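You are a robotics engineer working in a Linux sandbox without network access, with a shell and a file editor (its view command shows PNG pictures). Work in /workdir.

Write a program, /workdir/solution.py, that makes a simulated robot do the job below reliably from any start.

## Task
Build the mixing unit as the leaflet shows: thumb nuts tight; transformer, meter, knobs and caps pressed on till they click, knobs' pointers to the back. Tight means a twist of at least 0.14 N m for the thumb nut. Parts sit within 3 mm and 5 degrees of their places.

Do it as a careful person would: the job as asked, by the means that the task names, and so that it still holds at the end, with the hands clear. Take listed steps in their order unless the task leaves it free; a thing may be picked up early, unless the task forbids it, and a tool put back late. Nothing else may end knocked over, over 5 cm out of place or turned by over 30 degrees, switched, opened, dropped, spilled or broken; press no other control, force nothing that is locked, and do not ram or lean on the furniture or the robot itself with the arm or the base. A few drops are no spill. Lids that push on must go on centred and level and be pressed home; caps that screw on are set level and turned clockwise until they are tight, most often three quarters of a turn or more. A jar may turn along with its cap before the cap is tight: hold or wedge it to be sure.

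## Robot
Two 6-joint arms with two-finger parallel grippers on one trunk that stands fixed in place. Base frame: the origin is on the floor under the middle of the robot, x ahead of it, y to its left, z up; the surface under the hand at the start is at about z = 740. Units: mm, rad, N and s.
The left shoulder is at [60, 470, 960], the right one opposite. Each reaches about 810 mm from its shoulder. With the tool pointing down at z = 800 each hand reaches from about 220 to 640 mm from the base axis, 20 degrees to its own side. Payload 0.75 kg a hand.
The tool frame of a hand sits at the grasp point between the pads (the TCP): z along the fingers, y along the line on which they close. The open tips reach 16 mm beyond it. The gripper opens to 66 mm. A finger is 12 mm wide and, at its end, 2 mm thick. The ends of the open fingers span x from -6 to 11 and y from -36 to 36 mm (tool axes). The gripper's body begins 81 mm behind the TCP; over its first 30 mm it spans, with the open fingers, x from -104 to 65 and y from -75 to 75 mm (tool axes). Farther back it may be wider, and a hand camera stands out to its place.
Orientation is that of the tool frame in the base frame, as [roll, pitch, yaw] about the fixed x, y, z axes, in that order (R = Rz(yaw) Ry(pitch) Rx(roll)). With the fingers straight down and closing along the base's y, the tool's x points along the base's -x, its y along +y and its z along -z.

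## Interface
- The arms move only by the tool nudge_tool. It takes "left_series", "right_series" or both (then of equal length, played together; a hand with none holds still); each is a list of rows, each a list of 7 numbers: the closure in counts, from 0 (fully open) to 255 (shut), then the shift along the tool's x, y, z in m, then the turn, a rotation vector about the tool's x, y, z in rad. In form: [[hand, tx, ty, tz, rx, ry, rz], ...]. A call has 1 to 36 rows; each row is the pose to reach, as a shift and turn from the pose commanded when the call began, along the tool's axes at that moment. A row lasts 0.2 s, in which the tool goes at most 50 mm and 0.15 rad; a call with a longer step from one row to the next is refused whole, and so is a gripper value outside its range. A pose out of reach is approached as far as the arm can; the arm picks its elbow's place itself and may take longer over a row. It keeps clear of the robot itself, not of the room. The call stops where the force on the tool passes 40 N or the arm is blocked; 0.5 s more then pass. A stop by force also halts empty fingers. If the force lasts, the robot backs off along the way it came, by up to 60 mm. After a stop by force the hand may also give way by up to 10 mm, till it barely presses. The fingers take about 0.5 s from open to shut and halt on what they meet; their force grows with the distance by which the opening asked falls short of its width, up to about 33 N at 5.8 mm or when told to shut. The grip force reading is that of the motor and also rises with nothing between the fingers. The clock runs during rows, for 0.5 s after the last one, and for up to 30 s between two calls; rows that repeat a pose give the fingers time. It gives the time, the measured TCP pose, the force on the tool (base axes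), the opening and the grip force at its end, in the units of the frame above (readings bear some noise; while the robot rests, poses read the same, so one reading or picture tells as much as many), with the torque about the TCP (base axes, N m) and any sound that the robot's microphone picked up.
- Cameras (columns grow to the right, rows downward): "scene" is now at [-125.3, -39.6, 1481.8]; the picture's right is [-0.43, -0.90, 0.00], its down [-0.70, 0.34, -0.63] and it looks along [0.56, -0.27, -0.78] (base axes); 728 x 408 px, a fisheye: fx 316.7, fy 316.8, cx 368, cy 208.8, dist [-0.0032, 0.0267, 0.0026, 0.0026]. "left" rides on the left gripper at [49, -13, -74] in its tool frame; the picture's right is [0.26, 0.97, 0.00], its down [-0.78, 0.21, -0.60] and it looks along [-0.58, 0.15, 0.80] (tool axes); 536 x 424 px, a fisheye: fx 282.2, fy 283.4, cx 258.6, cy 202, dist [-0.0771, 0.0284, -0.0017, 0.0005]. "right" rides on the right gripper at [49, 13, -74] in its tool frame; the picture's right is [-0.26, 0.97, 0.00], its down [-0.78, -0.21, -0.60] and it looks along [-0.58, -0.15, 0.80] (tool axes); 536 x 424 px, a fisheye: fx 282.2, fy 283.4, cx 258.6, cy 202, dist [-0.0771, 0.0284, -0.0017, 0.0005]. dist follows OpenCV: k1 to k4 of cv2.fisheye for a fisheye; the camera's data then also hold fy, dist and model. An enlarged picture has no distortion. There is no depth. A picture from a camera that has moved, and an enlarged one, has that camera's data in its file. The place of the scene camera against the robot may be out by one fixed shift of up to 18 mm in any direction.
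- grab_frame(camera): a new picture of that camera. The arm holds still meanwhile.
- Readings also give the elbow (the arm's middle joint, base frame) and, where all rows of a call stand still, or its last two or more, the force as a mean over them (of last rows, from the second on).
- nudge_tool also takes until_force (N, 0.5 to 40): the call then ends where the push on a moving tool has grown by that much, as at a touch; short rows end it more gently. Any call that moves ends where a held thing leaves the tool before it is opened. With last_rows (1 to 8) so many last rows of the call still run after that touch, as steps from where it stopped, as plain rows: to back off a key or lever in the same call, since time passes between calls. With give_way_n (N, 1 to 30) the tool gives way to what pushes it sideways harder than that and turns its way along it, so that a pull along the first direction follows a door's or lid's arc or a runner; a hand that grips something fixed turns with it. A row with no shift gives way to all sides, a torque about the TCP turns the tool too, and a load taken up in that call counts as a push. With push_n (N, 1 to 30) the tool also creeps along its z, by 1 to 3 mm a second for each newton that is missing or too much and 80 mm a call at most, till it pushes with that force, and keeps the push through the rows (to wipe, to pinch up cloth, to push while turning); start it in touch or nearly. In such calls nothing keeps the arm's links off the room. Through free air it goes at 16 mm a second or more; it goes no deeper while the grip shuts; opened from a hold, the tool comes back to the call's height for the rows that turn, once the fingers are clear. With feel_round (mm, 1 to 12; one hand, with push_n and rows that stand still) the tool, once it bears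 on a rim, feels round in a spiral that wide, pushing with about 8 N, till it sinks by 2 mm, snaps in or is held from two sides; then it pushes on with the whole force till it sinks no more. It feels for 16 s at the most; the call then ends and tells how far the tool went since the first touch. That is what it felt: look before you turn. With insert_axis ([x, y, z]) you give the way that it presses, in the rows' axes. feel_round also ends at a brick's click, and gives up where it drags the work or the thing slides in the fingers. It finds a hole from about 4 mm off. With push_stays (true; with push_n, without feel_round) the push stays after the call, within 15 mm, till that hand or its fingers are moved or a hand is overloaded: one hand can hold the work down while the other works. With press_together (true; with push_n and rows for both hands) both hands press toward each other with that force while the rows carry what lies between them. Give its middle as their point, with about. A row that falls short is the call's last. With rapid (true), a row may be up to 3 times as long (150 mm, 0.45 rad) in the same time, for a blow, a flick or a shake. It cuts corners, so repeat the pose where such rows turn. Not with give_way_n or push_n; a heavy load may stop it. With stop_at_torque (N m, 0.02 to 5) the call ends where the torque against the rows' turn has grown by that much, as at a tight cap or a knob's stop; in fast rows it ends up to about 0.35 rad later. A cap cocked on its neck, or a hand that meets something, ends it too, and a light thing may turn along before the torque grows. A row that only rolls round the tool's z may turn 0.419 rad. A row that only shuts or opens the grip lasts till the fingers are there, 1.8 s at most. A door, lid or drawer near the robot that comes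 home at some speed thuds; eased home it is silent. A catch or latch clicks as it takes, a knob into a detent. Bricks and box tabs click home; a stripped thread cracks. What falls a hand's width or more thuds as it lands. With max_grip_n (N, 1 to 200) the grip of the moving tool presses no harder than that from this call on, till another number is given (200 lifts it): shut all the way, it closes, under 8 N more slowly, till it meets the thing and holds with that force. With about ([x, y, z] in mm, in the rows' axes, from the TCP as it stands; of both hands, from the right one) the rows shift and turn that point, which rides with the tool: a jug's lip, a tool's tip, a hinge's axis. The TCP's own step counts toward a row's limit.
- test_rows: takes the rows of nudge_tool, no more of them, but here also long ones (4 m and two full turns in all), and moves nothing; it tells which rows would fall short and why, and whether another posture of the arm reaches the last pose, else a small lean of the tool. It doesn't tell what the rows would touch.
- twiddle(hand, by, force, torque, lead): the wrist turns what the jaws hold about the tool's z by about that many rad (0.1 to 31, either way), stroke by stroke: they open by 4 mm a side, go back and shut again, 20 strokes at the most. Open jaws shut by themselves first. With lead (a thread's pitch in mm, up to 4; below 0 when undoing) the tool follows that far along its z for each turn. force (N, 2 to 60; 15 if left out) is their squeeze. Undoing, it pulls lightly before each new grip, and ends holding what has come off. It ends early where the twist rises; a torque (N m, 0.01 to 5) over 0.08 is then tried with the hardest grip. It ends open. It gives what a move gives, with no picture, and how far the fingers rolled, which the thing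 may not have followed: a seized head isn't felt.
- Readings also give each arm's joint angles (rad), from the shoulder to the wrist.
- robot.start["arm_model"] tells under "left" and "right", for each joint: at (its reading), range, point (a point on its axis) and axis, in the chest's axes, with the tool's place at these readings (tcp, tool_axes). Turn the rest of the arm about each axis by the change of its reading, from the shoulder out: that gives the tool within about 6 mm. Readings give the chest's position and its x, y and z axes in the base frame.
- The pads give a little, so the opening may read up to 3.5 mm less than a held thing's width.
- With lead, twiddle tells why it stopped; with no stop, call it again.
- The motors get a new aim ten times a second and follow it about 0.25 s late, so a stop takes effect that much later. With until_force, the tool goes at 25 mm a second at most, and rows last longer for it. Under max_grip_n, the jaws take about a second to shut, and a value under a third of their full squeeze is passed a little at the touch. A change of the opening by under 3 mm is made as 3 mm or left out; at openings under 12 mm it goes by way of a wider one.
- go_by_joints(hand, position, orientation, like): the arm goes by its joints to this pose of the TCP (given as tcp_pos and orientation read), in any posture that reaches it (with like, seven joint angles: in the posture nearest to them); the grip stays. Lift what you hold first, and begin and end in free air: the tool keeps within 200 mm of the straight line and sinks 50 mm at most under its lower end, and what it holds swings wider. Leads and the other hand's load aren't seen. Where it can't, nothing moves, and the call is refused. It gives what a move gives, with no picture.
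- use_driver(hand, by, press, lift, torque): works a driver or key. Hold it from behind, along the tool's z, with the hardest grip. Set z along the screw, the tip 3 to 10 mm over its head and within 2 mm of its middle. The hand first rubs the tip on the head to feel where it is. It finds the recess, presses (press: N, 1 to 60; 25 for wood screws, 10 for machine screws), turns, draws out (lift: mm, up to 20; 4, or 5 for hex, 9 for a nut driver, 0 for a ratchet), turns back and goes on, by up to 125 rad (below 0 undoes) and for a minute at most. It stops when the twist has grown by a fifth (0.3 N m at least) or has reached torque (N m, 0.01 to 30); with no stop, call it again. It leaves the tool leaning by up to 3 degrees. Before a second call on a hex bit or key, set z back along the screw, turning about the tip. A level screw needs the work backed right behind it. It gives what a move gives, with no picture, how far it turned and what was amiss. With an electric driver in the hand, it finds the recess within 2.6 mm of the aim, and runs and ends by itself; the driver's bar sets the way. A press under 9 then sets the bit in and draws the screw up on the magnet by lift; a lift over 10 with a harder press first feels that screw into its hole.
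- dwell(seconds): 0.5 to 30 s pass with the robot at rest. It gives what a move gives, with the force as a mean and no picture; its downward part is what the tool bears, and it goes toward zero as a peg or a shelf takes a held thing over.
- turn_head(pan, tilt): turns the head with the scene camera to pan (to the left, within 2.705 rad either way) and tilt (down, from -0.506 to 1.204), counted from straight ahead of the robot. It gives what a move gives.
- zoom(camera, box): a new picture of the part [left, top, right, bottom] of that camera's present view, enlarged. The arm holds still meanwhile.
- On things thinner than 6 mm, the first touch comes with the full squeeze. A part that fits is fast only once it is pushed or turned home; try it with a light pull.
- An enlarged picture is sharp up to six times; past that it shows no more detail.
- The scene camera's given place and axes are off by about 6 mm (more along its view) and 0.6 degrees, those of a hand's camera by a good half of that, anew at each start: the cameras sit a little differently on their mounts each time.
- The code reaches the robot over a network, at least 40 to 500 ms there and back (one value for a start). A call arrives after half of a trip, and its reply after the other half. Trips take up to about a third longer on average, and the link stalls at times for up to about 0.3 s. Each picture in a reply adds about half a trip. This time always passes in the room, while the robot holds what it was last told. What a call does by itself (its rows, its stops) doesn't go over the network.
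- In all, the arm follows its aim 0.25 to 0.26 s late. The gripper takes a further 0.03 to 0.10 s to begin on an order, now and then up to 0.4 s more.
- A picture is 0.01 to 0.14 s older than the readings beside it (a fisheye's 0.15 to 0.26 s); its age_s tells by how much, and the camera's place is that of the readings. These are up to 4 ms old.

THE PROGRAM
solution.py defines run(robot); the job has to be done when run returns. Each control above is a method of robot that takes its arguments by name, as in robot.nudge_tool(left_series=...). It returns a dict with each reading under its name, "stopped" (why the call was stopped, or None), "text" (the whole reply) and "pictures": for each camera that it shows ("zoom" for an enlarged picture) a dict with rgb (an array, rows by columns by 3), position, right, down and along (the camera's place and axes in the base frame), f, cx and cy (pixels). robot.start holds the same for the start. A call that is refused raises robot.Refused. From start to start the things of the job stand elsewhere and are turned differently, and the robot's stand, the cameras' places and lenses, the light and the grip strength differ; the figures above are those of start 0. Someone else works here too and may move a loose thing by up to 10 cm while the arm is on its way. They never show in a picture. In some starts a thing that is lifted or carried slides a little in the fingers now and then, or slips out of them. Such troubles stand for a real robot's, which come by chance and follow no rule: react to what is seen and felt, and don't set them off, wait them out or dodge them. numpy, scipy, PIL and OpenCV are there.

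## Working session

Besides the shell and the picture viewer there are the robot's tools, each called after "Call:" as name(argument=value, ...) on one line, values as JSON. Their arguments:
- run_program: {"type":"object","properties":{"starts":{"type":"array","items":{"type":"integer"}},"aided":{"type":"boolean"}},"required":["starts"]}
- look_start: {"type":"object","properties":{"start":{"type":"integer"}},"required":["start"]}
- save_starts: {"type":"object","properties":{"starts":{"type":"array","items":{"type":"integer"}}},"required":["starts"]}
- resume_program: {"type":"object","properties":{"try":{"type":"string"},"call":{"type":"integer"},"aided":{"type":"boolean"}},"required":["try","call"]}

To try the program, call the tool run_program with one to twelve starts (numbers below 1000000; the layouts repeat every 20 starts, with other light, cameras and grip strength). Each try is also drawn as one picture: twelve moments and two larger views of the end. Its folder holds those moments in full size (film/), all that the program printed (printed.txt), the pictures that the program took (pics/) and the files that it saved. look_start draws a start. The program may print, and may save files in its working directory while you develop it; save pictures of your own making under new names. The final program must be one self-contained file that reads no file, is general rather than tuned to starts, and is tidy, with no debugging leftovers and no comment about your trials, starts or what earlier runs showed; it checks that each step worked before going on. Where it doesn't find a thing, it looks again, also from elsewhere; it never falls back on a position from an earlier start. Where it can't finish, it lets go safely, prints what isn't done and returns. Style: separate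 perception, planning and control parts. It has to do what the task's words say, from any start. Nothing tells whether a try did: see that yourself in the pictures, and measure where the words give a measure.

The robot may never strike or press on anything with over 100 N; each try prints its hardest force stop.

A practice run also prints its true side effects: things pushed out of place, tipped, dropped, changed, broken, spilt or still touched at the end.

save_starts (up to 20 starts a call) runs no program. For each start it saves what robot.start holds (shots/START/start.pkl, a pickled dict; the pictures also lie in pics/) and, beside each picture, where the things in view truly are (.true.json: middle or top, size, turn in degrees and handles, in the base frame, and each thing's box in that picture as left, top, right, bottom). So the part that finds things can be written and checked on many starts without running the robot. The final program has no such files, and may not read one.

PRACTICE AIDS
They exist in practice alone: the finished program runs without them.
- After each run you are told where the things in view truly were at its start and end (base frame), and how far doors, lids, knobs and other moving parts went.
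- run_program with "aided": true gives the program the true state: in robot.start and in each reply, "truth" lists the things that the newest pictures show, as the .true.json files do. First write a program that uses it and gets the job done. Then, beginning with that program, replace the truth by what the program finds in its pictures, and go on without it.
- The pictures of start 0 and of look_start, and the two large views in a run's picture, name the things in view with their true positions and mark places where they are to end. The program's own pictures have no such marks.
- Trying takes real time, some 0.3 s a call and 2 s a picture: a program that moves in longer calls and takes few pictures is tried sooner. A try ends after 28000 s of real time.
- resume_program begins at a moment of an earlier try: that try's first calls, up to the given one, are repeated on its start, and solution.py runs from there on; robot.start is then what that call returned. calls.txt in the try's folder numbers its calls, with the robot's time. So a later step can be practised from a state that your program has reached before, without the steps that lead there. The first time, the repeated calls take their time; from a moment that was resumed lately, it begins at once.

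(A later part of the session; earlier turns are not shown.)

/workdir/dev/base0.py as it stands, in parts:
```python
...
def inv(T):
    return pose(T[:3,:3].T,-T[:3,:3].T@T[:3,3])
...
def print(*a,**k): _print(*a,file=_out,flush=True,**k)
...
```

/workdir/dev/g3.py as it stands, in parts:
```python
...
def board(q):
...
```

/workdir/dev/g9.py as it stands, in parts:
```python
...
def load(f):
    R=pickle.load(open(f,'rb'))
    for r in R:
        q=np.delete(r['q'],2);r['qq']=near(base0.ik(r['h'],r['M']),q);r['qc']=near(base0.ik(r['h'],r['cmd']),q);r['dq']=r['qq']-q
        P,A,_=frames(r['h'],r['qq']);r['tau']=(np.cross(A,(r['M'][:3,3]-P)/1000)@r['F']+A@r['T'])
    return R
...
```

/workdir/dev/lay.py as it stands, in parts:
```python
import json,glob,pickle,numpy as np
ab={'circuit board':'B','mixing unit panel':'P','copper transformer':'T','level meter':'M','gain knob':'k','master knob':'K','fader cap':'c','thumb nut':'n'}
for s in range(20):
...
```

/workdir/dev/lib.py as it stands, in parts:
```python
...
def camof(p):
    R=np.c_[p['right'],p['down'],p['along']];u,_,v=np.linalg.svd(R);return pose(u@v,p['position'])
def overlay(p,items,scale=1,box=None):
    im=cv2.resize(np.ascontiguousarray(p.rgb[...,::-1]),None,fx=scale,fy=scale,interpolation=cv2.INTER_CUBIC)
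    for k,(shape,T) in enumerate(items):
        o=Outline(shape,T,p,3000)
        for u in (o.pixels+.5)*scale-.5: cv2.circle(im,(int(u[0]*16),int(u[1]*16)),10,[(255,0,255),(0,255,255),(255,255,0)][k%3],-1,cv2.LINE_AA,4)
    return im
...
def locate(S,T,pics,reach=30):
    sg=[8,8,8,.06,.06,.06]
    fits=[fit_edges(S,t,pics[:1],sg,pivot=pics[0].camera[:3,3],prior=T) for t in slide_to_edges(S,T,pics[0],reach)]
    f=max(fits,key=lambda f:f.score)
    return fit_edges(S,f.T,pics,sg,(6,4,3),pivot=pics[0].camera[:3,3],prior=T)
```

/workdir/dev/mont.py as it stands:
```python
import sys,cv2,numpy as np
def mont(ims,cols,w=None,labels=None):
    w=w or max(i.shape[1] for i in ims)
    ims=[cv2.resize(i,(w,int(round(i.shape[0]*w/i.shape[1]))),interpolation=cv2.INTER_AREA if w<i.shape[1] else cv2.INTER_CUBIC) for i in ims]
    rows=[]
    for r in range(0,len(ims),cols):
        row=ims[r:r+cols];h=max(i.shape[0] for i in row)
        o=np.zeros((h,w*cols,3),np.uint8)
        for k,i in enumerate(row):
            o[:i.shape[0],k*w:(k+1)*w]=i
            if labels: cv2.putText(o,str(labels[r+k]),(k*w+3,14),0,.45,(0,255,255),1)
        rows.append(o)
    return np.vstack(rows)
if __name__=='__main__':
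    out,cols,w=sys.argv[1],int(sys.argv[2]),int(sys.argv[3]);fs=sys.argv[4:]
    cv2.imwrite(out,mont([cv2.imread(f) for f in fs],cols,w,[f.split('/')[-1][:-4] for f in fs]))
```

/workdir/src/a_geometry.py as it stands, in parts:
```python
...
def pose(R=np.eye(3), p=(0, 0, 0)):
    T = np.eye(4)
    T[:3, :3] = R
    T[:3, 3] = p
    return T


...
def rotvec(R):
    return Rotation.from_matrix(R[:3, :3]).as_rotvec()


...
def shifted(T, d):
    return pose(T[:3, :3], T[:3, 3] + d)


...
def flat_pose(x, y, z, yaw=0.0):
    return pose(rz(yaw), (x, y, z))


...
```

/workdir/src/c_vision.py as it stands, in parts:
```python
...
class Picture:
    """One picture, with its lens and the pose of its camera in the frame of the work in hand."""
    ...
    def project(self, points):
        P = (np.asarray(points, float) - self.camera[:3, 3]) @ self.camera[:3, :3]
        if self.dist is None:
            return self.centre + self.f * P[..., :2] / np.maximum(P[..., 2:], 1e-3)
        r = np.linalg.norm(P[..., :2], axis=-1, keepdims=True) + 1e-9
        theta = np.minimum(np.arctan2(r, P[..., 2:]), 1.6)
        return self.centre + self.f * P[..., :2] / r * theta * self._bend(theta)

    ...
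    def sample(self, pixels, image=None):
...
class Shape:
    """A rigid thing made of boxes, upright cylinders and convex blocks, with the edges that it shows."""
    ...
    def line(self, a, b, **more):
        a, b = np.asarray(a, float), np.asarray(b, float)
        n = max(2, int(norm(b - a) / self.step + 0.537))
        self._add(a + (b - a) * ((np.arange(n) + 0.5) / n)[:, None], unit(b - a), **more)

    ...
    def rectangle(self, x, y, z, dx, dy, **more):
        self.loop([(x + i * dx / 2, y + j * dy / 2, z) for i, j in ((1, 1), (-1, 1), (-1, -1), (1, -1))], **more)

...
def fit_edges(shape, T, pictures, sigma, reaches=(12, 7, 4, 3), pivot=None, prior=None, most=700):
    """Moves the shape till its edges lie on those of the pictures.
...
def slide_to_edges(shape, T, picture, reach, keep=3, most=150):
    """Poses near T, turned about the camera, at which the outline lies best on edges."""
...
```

```bash
cd /workdir/dev; cat > g11.py <<'E'
from lib import *
def fingers(opening):
    s=Shape(1.0)
    for j in(1,-1):
        def F(x,z,y=0): return np.array([x,j*(opening/2+.14+.099*(16-z)+.008*x+y),z])
        A,B=F(9.09,17.97),F(-1,17.88);n=(0,-j,0)
        s.line(A,B,facing=n);s.line(B,F(-24.5,-50),facing=n)
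        s.line(F(2.82,.1),F(-13.8,-48),facing=n);s.line(F(2.82,.1),F(9.9,-36),facing=n)
        s.line(A,F(18.3,-30),facing=n,weight=.3)
        s.line(F(9.09,17.97,1.57),F(18.3,-30,18.4)*.7+.3*F(9.09,17.97,1.57),weight=.5)
    return s
if __name__=='__main__':
  out=[];ims=[]
  for k in range(20):
    st=pickle.load(open(f'../shots/{k}/start.pkl','rb'))
    for h in('left','right'):
        M=pose(Rotation.from_euler('xyz',st[h+'_orientation']).as_matrix(),st[h+'_tcp_pos']);d=st['pictures'][h];C=inv(M)@camof(d)
        p=Picture(d,C);S=fingers(st[h+'_opening'])
        fs=[fit_edges(S,t,[p],[3,3,3,.012,.012,.012],reaches=(9,6,4,3),pivot=C[:3,3],prior=np.eye(4)) for t in slide_to_edges(S,np.eye(4),p,22,5)]
        f=max(fs,key=lambda f:f.score);E=f.T
        out.append(np.r_[f.score,(E@C)[:3,3]-C[:3,3],rotvec(E)*1e3,E[:3,3],C[:3,3]]);ims.append(overlay(p,[(S,E)])[100:,60:480])
  out=np.array(out);print(out[:12].round(1));ok=out[:,0]>.5;print(ok.sum(),out[:,0]);print(out[ok].mean(0),'\n',out[ok].std(0));print(out[::2][ok[::2]].mean(0),'\n',out[1::2][ok[1::2]].mean(0))
  cv2.imwrite('/tmp/r7.png',mont(ims[:6],3,420))
E
python3 g11.py
```

```text
[[  0.6   4.2   1.2  -1.5  -3.7   8.2  -1.6   4.8   1.6  -1.2  48.2 -12.7 -73.8]
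 [  1.   -2.3  -1.9   2.7   1.9  -1.2  -2.7  -2.4  -1.9   2.6  47.6  13.1 -73.4]
 [  0.9  -1.    2.3   1.2   7.4   1.4   3.8  -1.    1.6   1.4  48.1 -12.1 -74. ]
 [  0.9  -0.2  -1.4  -0.4   4.4   5.   -2.3   0.2  -1.6  -0.3  47.9  13.6 -73.4]
 [  0.9  -1.7  -2.8  -5.1   3.2   4.9   2.   -1.3  -3.1  -4.9  48.3 -12.  -74.3]
 [  0.9   4.8  -4.2  -6.9   1.2   4.9   1.5   5.2  -4.3  -6.7  48.1  13.6 -73.4]
 [  1.   -1.7   0.7  -7.9  -2.4   4.3  -4.8  -1.3   1.1  -7.7  49.4 -13.3 -74. ]
 [  1.   -1.8  -3.1   4.5   1.7   9.2   1.1  -1.1  -3.3   4.9  49.5  12.9 -73.4]
 [  0.7   1.9   3.8   0.3  19.4   8.   38.9   2.    0.5   0.9  49.  -12.3 -73.9]
 [  0.9  -4.4  -0.3   2.3   6.3  13.6   0.4  -3.4  -0.8   2.9  48.7  13.7 -73.7]
 [  1.   -4.4  -2.    2.5   6.4   6.    0.7  -3.9  -2.5   2.9  47.7 -12.7 -74.2]
 [  0.9  -6.8   0.2   0.3   1.5   6.5   1.4  -6.3   0.1   0.6  47.6  12.5 -73.6]]
40 [0.61 0.95 0.9  0.93 0.88 0.92 0.96 0.95 0.67 0.9  0.96 0.95 0.63 0.92 0.97 0.91 0.94 0.95 0.92 0.96 0.65 0.92 0.9  0.94 0.64 0.96 0.95 0.96 0.63 0.96 0.92 0.95 0.87
 0.94 0.95 0.96 0.93 0.91 0.65 0.93]
[  0.88  -1.01   0.21  -0.32   2.65   4.35   3.83  -0.73  -0.17  -0.1   48.2    0.14 -73.81] 
 [ 0.11  2.7   2.52  3.29  5.69  3.9  10.03  2.69  2.29  3.32  0.57 12.85  0.28]
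[  0.83  -0.6    0.95  -0.57   3.78   4.28   7.54  -0.37   0.3   -0.32  48.29 -12.69 -74.04] 
 [  0.94  -1.41  -0.52  -0.07   1.52   4.43   0.12  -1.08  -0.64   0.12  48.11  12.97 -73.58]
```

View /tmp/r7.png

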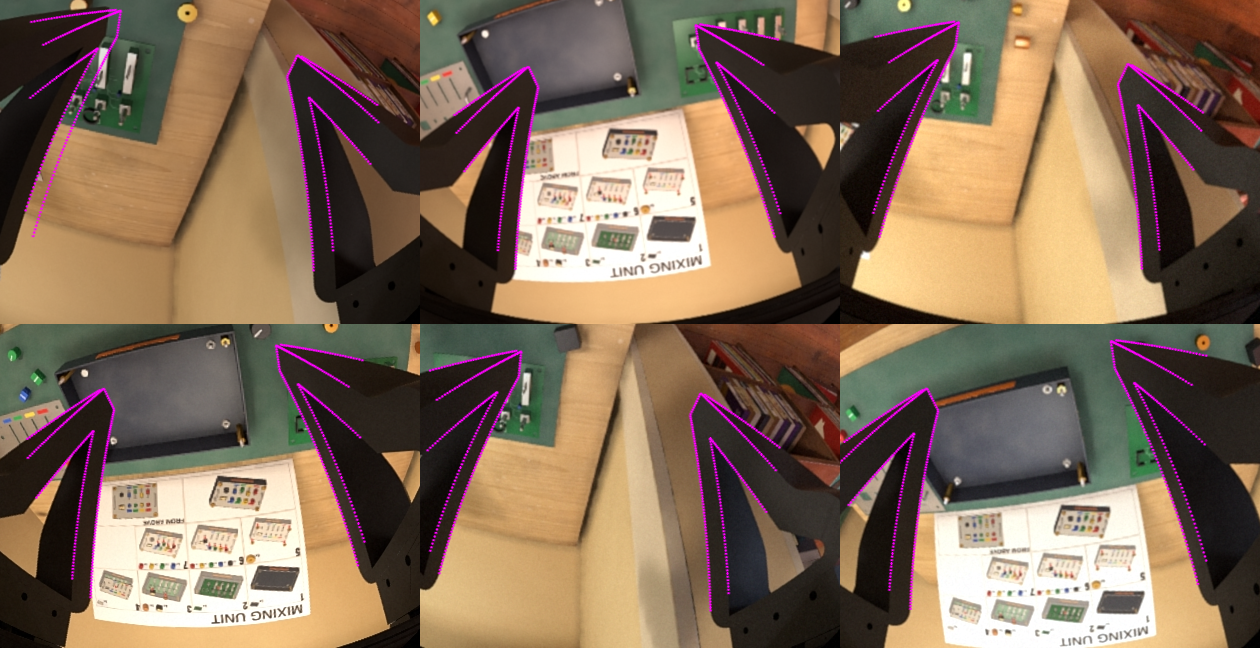

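```bash
cd /workdir/dev; cat > g12.py <<'E'
from lib import *
L=pickle.load(open('../runs/005_start1/log.pkl','rb'))
ids=[25,27,29,31,33,37,39,41,43,45,35,3]
cv2.imwrite('/tmp/r8.png',mont([np.ascontiguousarray(L[i]['pic']['rgb'][...,::-1]) for i in ids],4,360,ids))
E
python3 g12.py
```

```text
(no output)
```

View /tmp/r8.png

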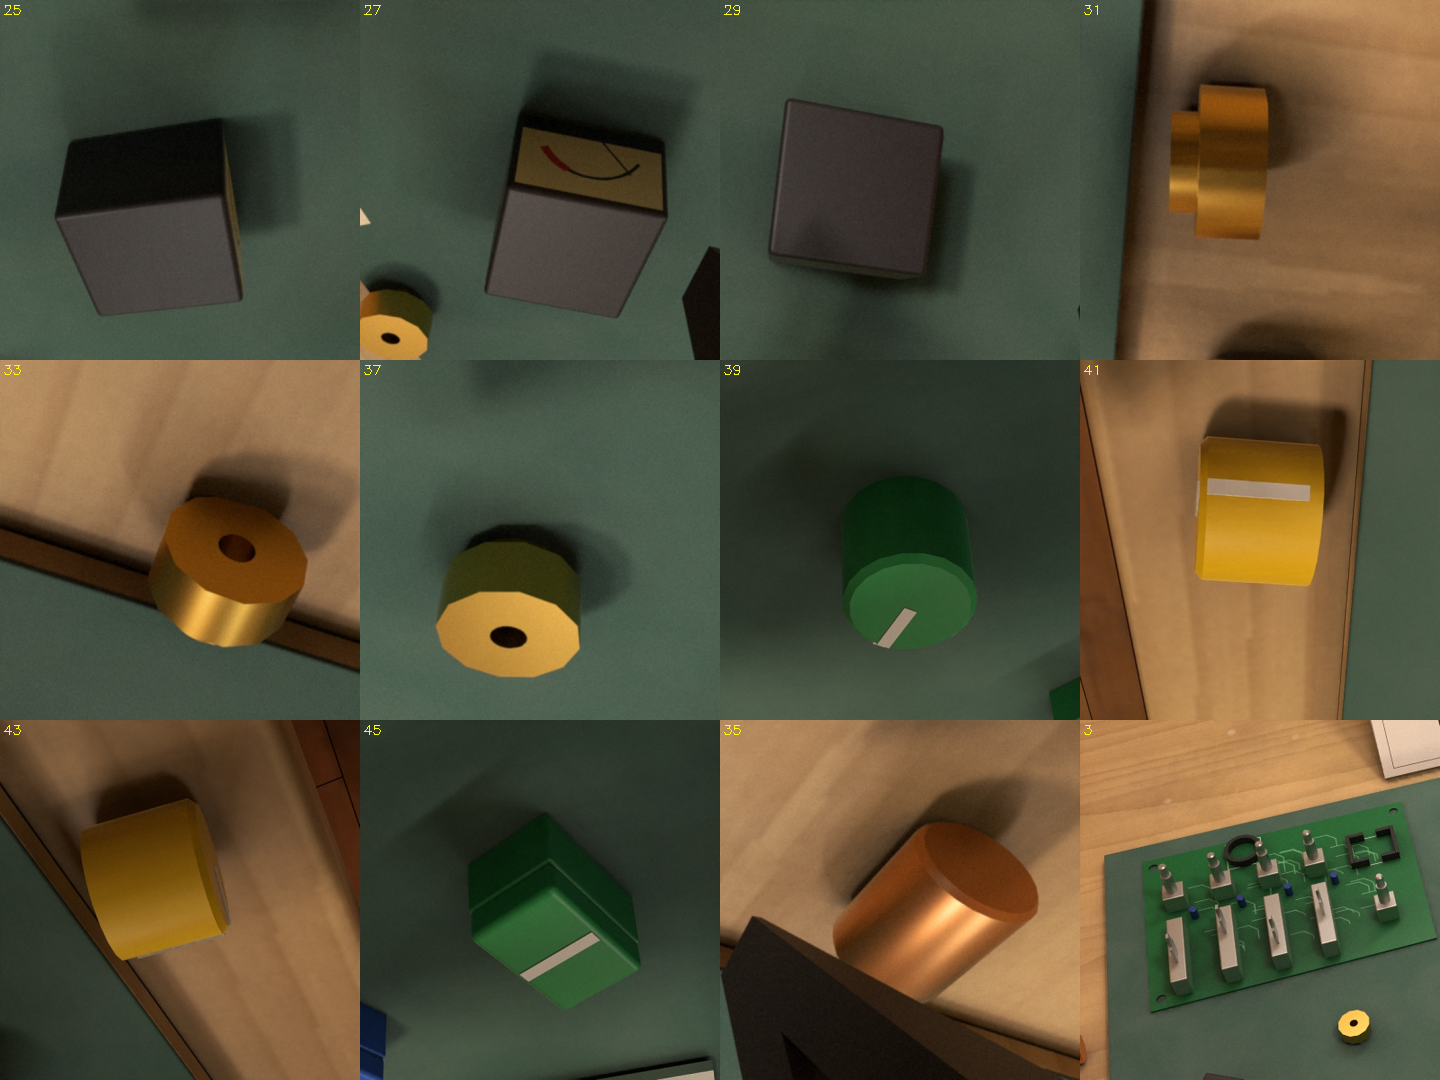

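```bash
cd /workdir/dev; cat > g13.py <<'E'
from lib import *
ims=[]
for k in (0,5,11,15):
    st=pickle.load(open(f'../shots/{k}/start.pkl','rb'));d=st['pictures']['scene'];p=Picture(d,camof(d))
    B=[t for t in json.load(open(f'../shots/{k}/pics/000_scene.true.json'))['things'] if t['name']=='circuit board'][0]['centre'];M=np.array([B[0]-75,B[1]-305,0])
    xs=np.arange(600,-350,-2.);ys=np.arange(900,-650,-2.);X,Y=np.meshgrid(xs,ys,indexing='ij')
    im=p.sample(p.project(np.dstack([X,Y,0*X+740])+M),p.rgb)[...,::-1].astype(np.uint8).copy()
    for x in range(-300,600,100): cv2.line(im,(0,(600-x)//2),(8,(600-x)//2),(255,255,0));cv2.putText(im,str(x),(10,(600-x)//2+4),0,.35,(255,255,0))
    for y in range(-600,900,100): cv2.line(im,((900-y)//2,0),((900-y)//2,8),(255,255,0));cv2.putText(im,str(y),((900-y)//2-10,20),0,.35,(255,255,0))
    ims.append(im);print(k,M,d['position']-M)
cv2.imwrite('/tmp/r9.png',mont(ims,2))
E
python3 g13.py
```

```text
0 [ 459. -348.    0.] [-584.3  308.4 1481.8]
5 [ 509. -198.    0.] [-646.8  205.5 1461.4]
11 [ 409. -198.    0.] [-553.5  182.  1457.9]
15 [ 459. -148.    0.] [-561.2  127.4 1508.4]
```

View /tmp/r9.png

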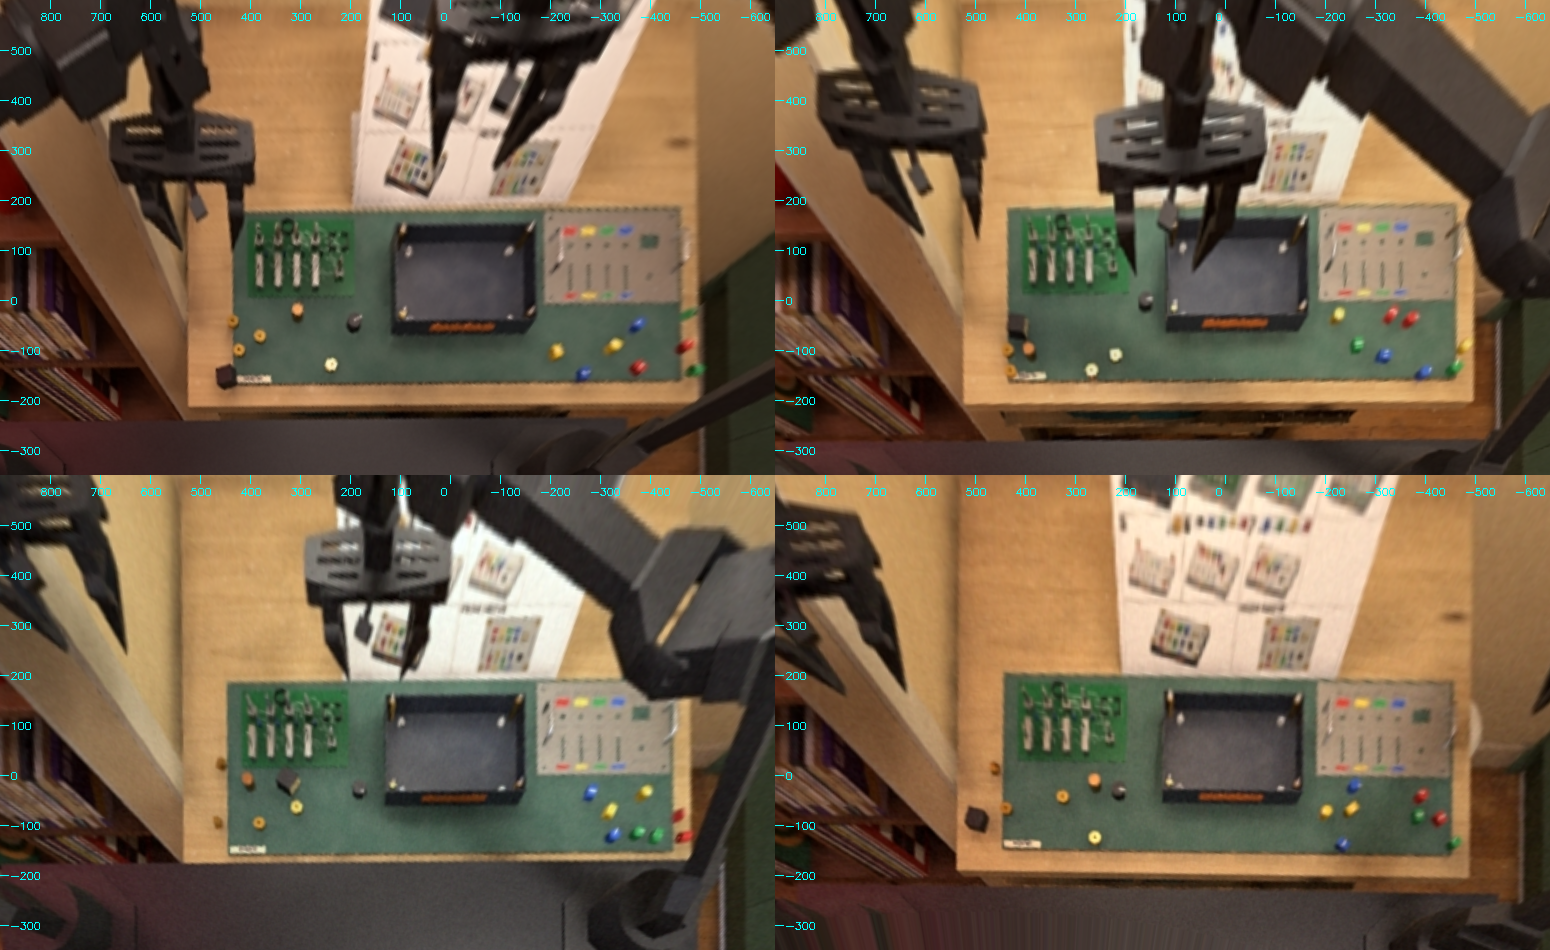

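```bash
cd /workdir/dev; cat > g14.py <<'E'
from lib import *
from g3 import board,bp,case,cp
S=board(bp);S.step=5;S.rectangle(-75,-305,0,330,880)
ims=[];G=[]
for k in range(20):
    st=pickle.load(open(f'../shots/{k}/start.pkl','rb'));d=st['pictures']['left'];p=Picture(d,camof(d))
    B=[t for t in json.load(open(f'../shots/{k}/pics/000_scene.true.json'))['things'] if t['name']=='circuit board']
    if not B: continue
    B=B[0]['centre'];M=np.array([B[0]-75,B[1]-305,0]);T=flat_pose(B[0],B[1],748)
    f=locate(S,T,[p],35);p.camera=shifted(T@inv(f.T)@p.camera,-M);print(k,round(f.score,2),f.count,p.camera[:3,3])
    if f.score>.45: G.append((k,p))
for k,p in G[:6]:
    # panorama about the vertical: bearing across, elevation down
    az=np.radians(np.arange(110,-10,-.25));el=np.radians(np.arange(-15,-85,-.25));A,E=np.meshgrid(az,el)
    P=p.camera[:3,3]+np.dstack([np.cos(A)*np.cos(E),np.sin(A)*np.cos(E),np.sin(E)])*100
    im=p.sample(p.project(P),p.rgb)[...,::-1].astype(np.uint8).copy()
    for a in range(0,111,10): cv2.line(im,((110-a)*4,0),((110-a)*4,8),(255,255,0));cv2.putText(im,str(a),((110-a)*4-8,20),0,.35,(255,255,0))
    cv2.putText(im,f'{k} {p.camera[:3,3].round()}',(5,270),0,.5,(0,255,255));ims.append(im)
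cv2.imwrite('/tmp/r10.png',mont(ims,3));pickle.dump([(k,p.camera) for k,p in G],open('/tmp/G.pkl','wb'))
E
python3 g14.py
```

```text
0 0.48 1129 [-155.57  422.54 1059.38]
1 0.39 1137 [-195.34  428.15 1161.19]
2 0.36 1132 [-204.37  481.7  1126.13]
3 0.59 1161 [-197.85  358.89 1146.05]
4 0.69 1154 [-180.79  371.9  1099.39]
5 0.5 1136 [-195.43  420.76 1100.98]
6 0.49 1135 [-187.9   457.3  1122.78]
7 0.64 1172 [-222.68  343.17 1147.28]
8 0.34 1160 [-209.71  400.09 1202.48]
9 0.57 1148 [-193.89  383.52 1145.5 ]
10 0.5 1135 [-122.53  420.08 1118.78]
11 0.4 1122 [-149.54  465.74 1134.94]
12 0.35 1119 [-171.78  466.7  1069.41]
13 0.66 1165 [-180.08  379.61 1133.48]
14 0.51 1134 [-227.58  442.23 1116.63]
15 0.45 1142 [-209.15  424.4  1158.73]
16 0.65 1145 [-231.2   384.46 1139.57]
17 0.49 1138 [-162.48  432.83 1099.23]
18 0.56 1145 [-182.54  371.13 1114.77]
19 0.29 1129 [-204.06  470.64 1107.04]
```

View /tmp/r10.png

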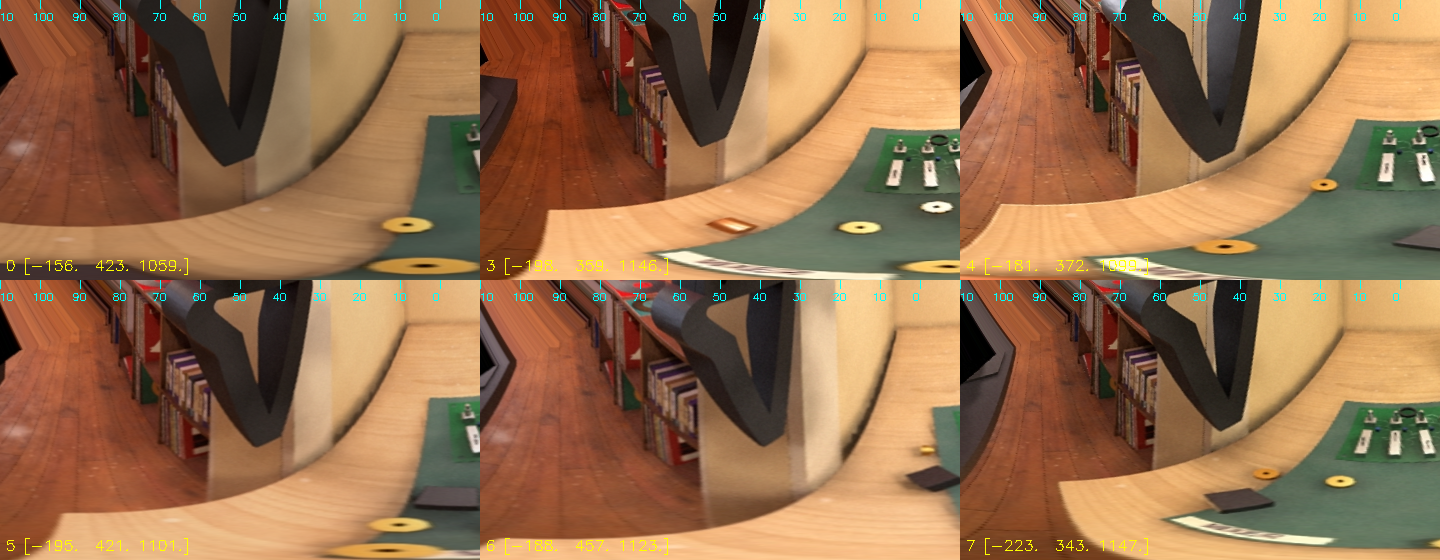

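```bash
cd /workdir/dev; python3 g3.py | grep -v "cam err"; python3 g5.py | head -20 | cut -c1-250
```

```text
hx=76.93(0.05) hy=116.91(0.05) hd=5.89(0.06) y0=79.95(0.03) dy=35.99(0.01) gx=21.97(0.05) gd=10.17(0.05) sx=-39.99(0.05) sl=51.77(0.10) sw=4.60(0.03) ax=50.39(0.03) al=14.00(0.05) aw=28.03(0.05) bx=-75.75(0.03) bl=8.29(0.04) oy=-0.27(0.03) mx=-40.00(0.08) my=-73.93(0.08) wx=27.93(0.05) wy=-73.90(0.05) wl=26.57(0.09) ww=34.52(0.09) lx=31.82(0.04) ly=116.85(0.04) ld=8.07(0.05)
scores [0.87 0.92 0.98]
hx=66.06(0.04) hy=97.05(0.04) hd=7.14(0.05) gx=22.47(0.03) y0=80.17(0.02) dy=36.03(0.01) mx=-39.62(0.03) my=-73.97(0.02) pz=16.69(0.03) pl=15.71(0.04) pw=15.57(0.02) bz=34.91(0.04) bd=8.10(0.02) sz=45.23(0.03) sd=5.66(0.04) td=3.67(0.05) fx=-37.61(0.03) fz=18.67(0.03) fl=59.67(0.04) fw=11.57(0.01) t0=-46.27(0.05) t1=-30.71(0.05) t2=-52.65(0.05) t3=-36.60(0.05) tz=38.22(0.05) tl=9.01(0.06) tw=2.13(0.02) uz=47.87(0.06) ul=4.23(0.07) cx=4.17(0.04) cy=-12.09(0.02) cz=10.95(0.05) cd=5.52(0.03) rx=58.21(0.06) ry=26.10(0.04) rz=8.40(0.06) rd=28.79(0.06) ri=22.30(0.08) wx=28.11(0.04) wy=-74.01(0.02) wl=30.55(0.06) ww=38.63(0.04) wt=2.81(0.03) wg=10.18(0.07) wz=9.15(0.04)
scores [0.71 0.65 0.67 0.59 0.83]
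l=179.27(0.03) w=259.05(0.04) t=2.26(0.01) z=37.58(0.05) fz=0.80(0.05) hz=38.31(0.07) hd=10.27(0.03) sz=49.42(0.09) sd=4.84(0.05) td=3.05(0.05) px=66.00(0.03) py=97.00(0.02) pz=6.21(0.07) pd=11.70(0.04) qz=11.28(0.08) qd=5.90(0.11) ud=5.50(0.07) ow=119.86(0.13) o0=11.48(0.06) o1=26.34(0.07)
scores [0.62 0.71 0.73 0.82]
46 [0.89 0.96 0.71 0.91 0.9  0.65 0.94 0.88 0.71 0.88 0.89 0.71 0.92 0.97 0.76 0.88 0.96 0.67 0.88 0.95 0.67 0.9  0.89 0.69 0.9  0.92 0.66 0.87 0.92 0.57 0.9
 0.89 0.64 0.97 0.92 0.64 0.89 0.92 0.67 0.88 0.9  0.74 0.94 0.92 0.65]
0 rms [1.2  1.03 1.04 0.58 0.57 0.32] max [2.67 3.97 2.16 1.25 2.02 0.92] 
 off [  2.64  12.02 -15.28   0.23  26.17 -24.58] X [  0.28   0.94  -0.08   0.58  16.19 -18.18] case [-4.3   3.73 -0.61] 2.5495155525927813 
 comp [-0.  0.  0.  0.  0.  0.] base [0. 0. 0. 0. 0. 0.] bl [0. 0. 0. 0. 0. 0.]
1 rms [1.08 0.95 0.54 0.73 0.67 0.19] max [2.5  3.42 1.18 2.39 1.83 0.46] 
 off [  2.85  22.8   -0.36  -0.42  26.49 -24.22] X [  0.31   0.9   -0.33   0.57  16.28 -17.66] case [-4.1   3.94 -0.55] 2.6022172206850285 
 comp [ 0.   -1.24 -4.59 -5.61 -1.46 24.42] base [0. 0. 0. 0. 0. 0.] bl [0. 0. 0. 0. 0. 0.]
2 rms [0.42 0.47 0.4  0.39 0.36 0.18] max [1.56 1.6  1.21 1.33 1.19 0.57] 
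 off [ -0.18  -7.     6.26   0.7   25.15 -26.17] X [  0.31   0.72  -1.12  -1.81  17.9  -18.76] case [-1.83  1.44 -0.74] 2.384085927629948 
 comp [-0.    0.04 -1.44 -1.82 -1.98  3.9 ] base [ 5.42  0.55 -2.01 -2.07  6.41 -0.32] bl [0. 0. 0. 0. 0. 0.]
3 rms [0.42 0.47 0.4  0.39 0.36 0.18] max [1.56 1.59 1.21 1.36 1.21 0.56] 
 off [ -0.24  -3.53   3.1    0.71  25.18 -26.16] X [  0.32   0.72  -1.12  -1.85  17.92 -18.77] case [-1.82  1.43 -0.79] 2.38893566471178 
 comp [ 0.    0.04 -1.42 -3.18 -2.19 15.83] base [ 5.43  0.55 -2.01 -2.06  6.48 -0.28] bl [ 0.   -3.53  3.1   0.33  0.05 -0.85]
[[ 0.   7.5  3.8  0.1  0.1 -0.  -1.1 31.4 16.6 -1.2 -3.6 -0.5]
 [ 0.   7.8  3.6 -0.4 -0.2  0.  -0.   4.3 17.1 -6.3 -7.   3.4]
 [ 0.   6.3  3.8  0.2  0.1 -0.   5.   1.2 21.9 -2.4 -6.   7.9]
 [ 0.   6.8  3.5 -0.2  0.1  0.  -1.9  7.7 18.4  2.1 -7.9 -6.5]
 [ 0.   4.8  3.5  0.1  0.3 -0.  -1.1 21.3 -2.2  7.6  5.5 -2.2]
 [ 0.   7.6  3.6  0.2 -0.  -0.   3.4  2.4 19.4 -4.7 -3.9  4.7]
```

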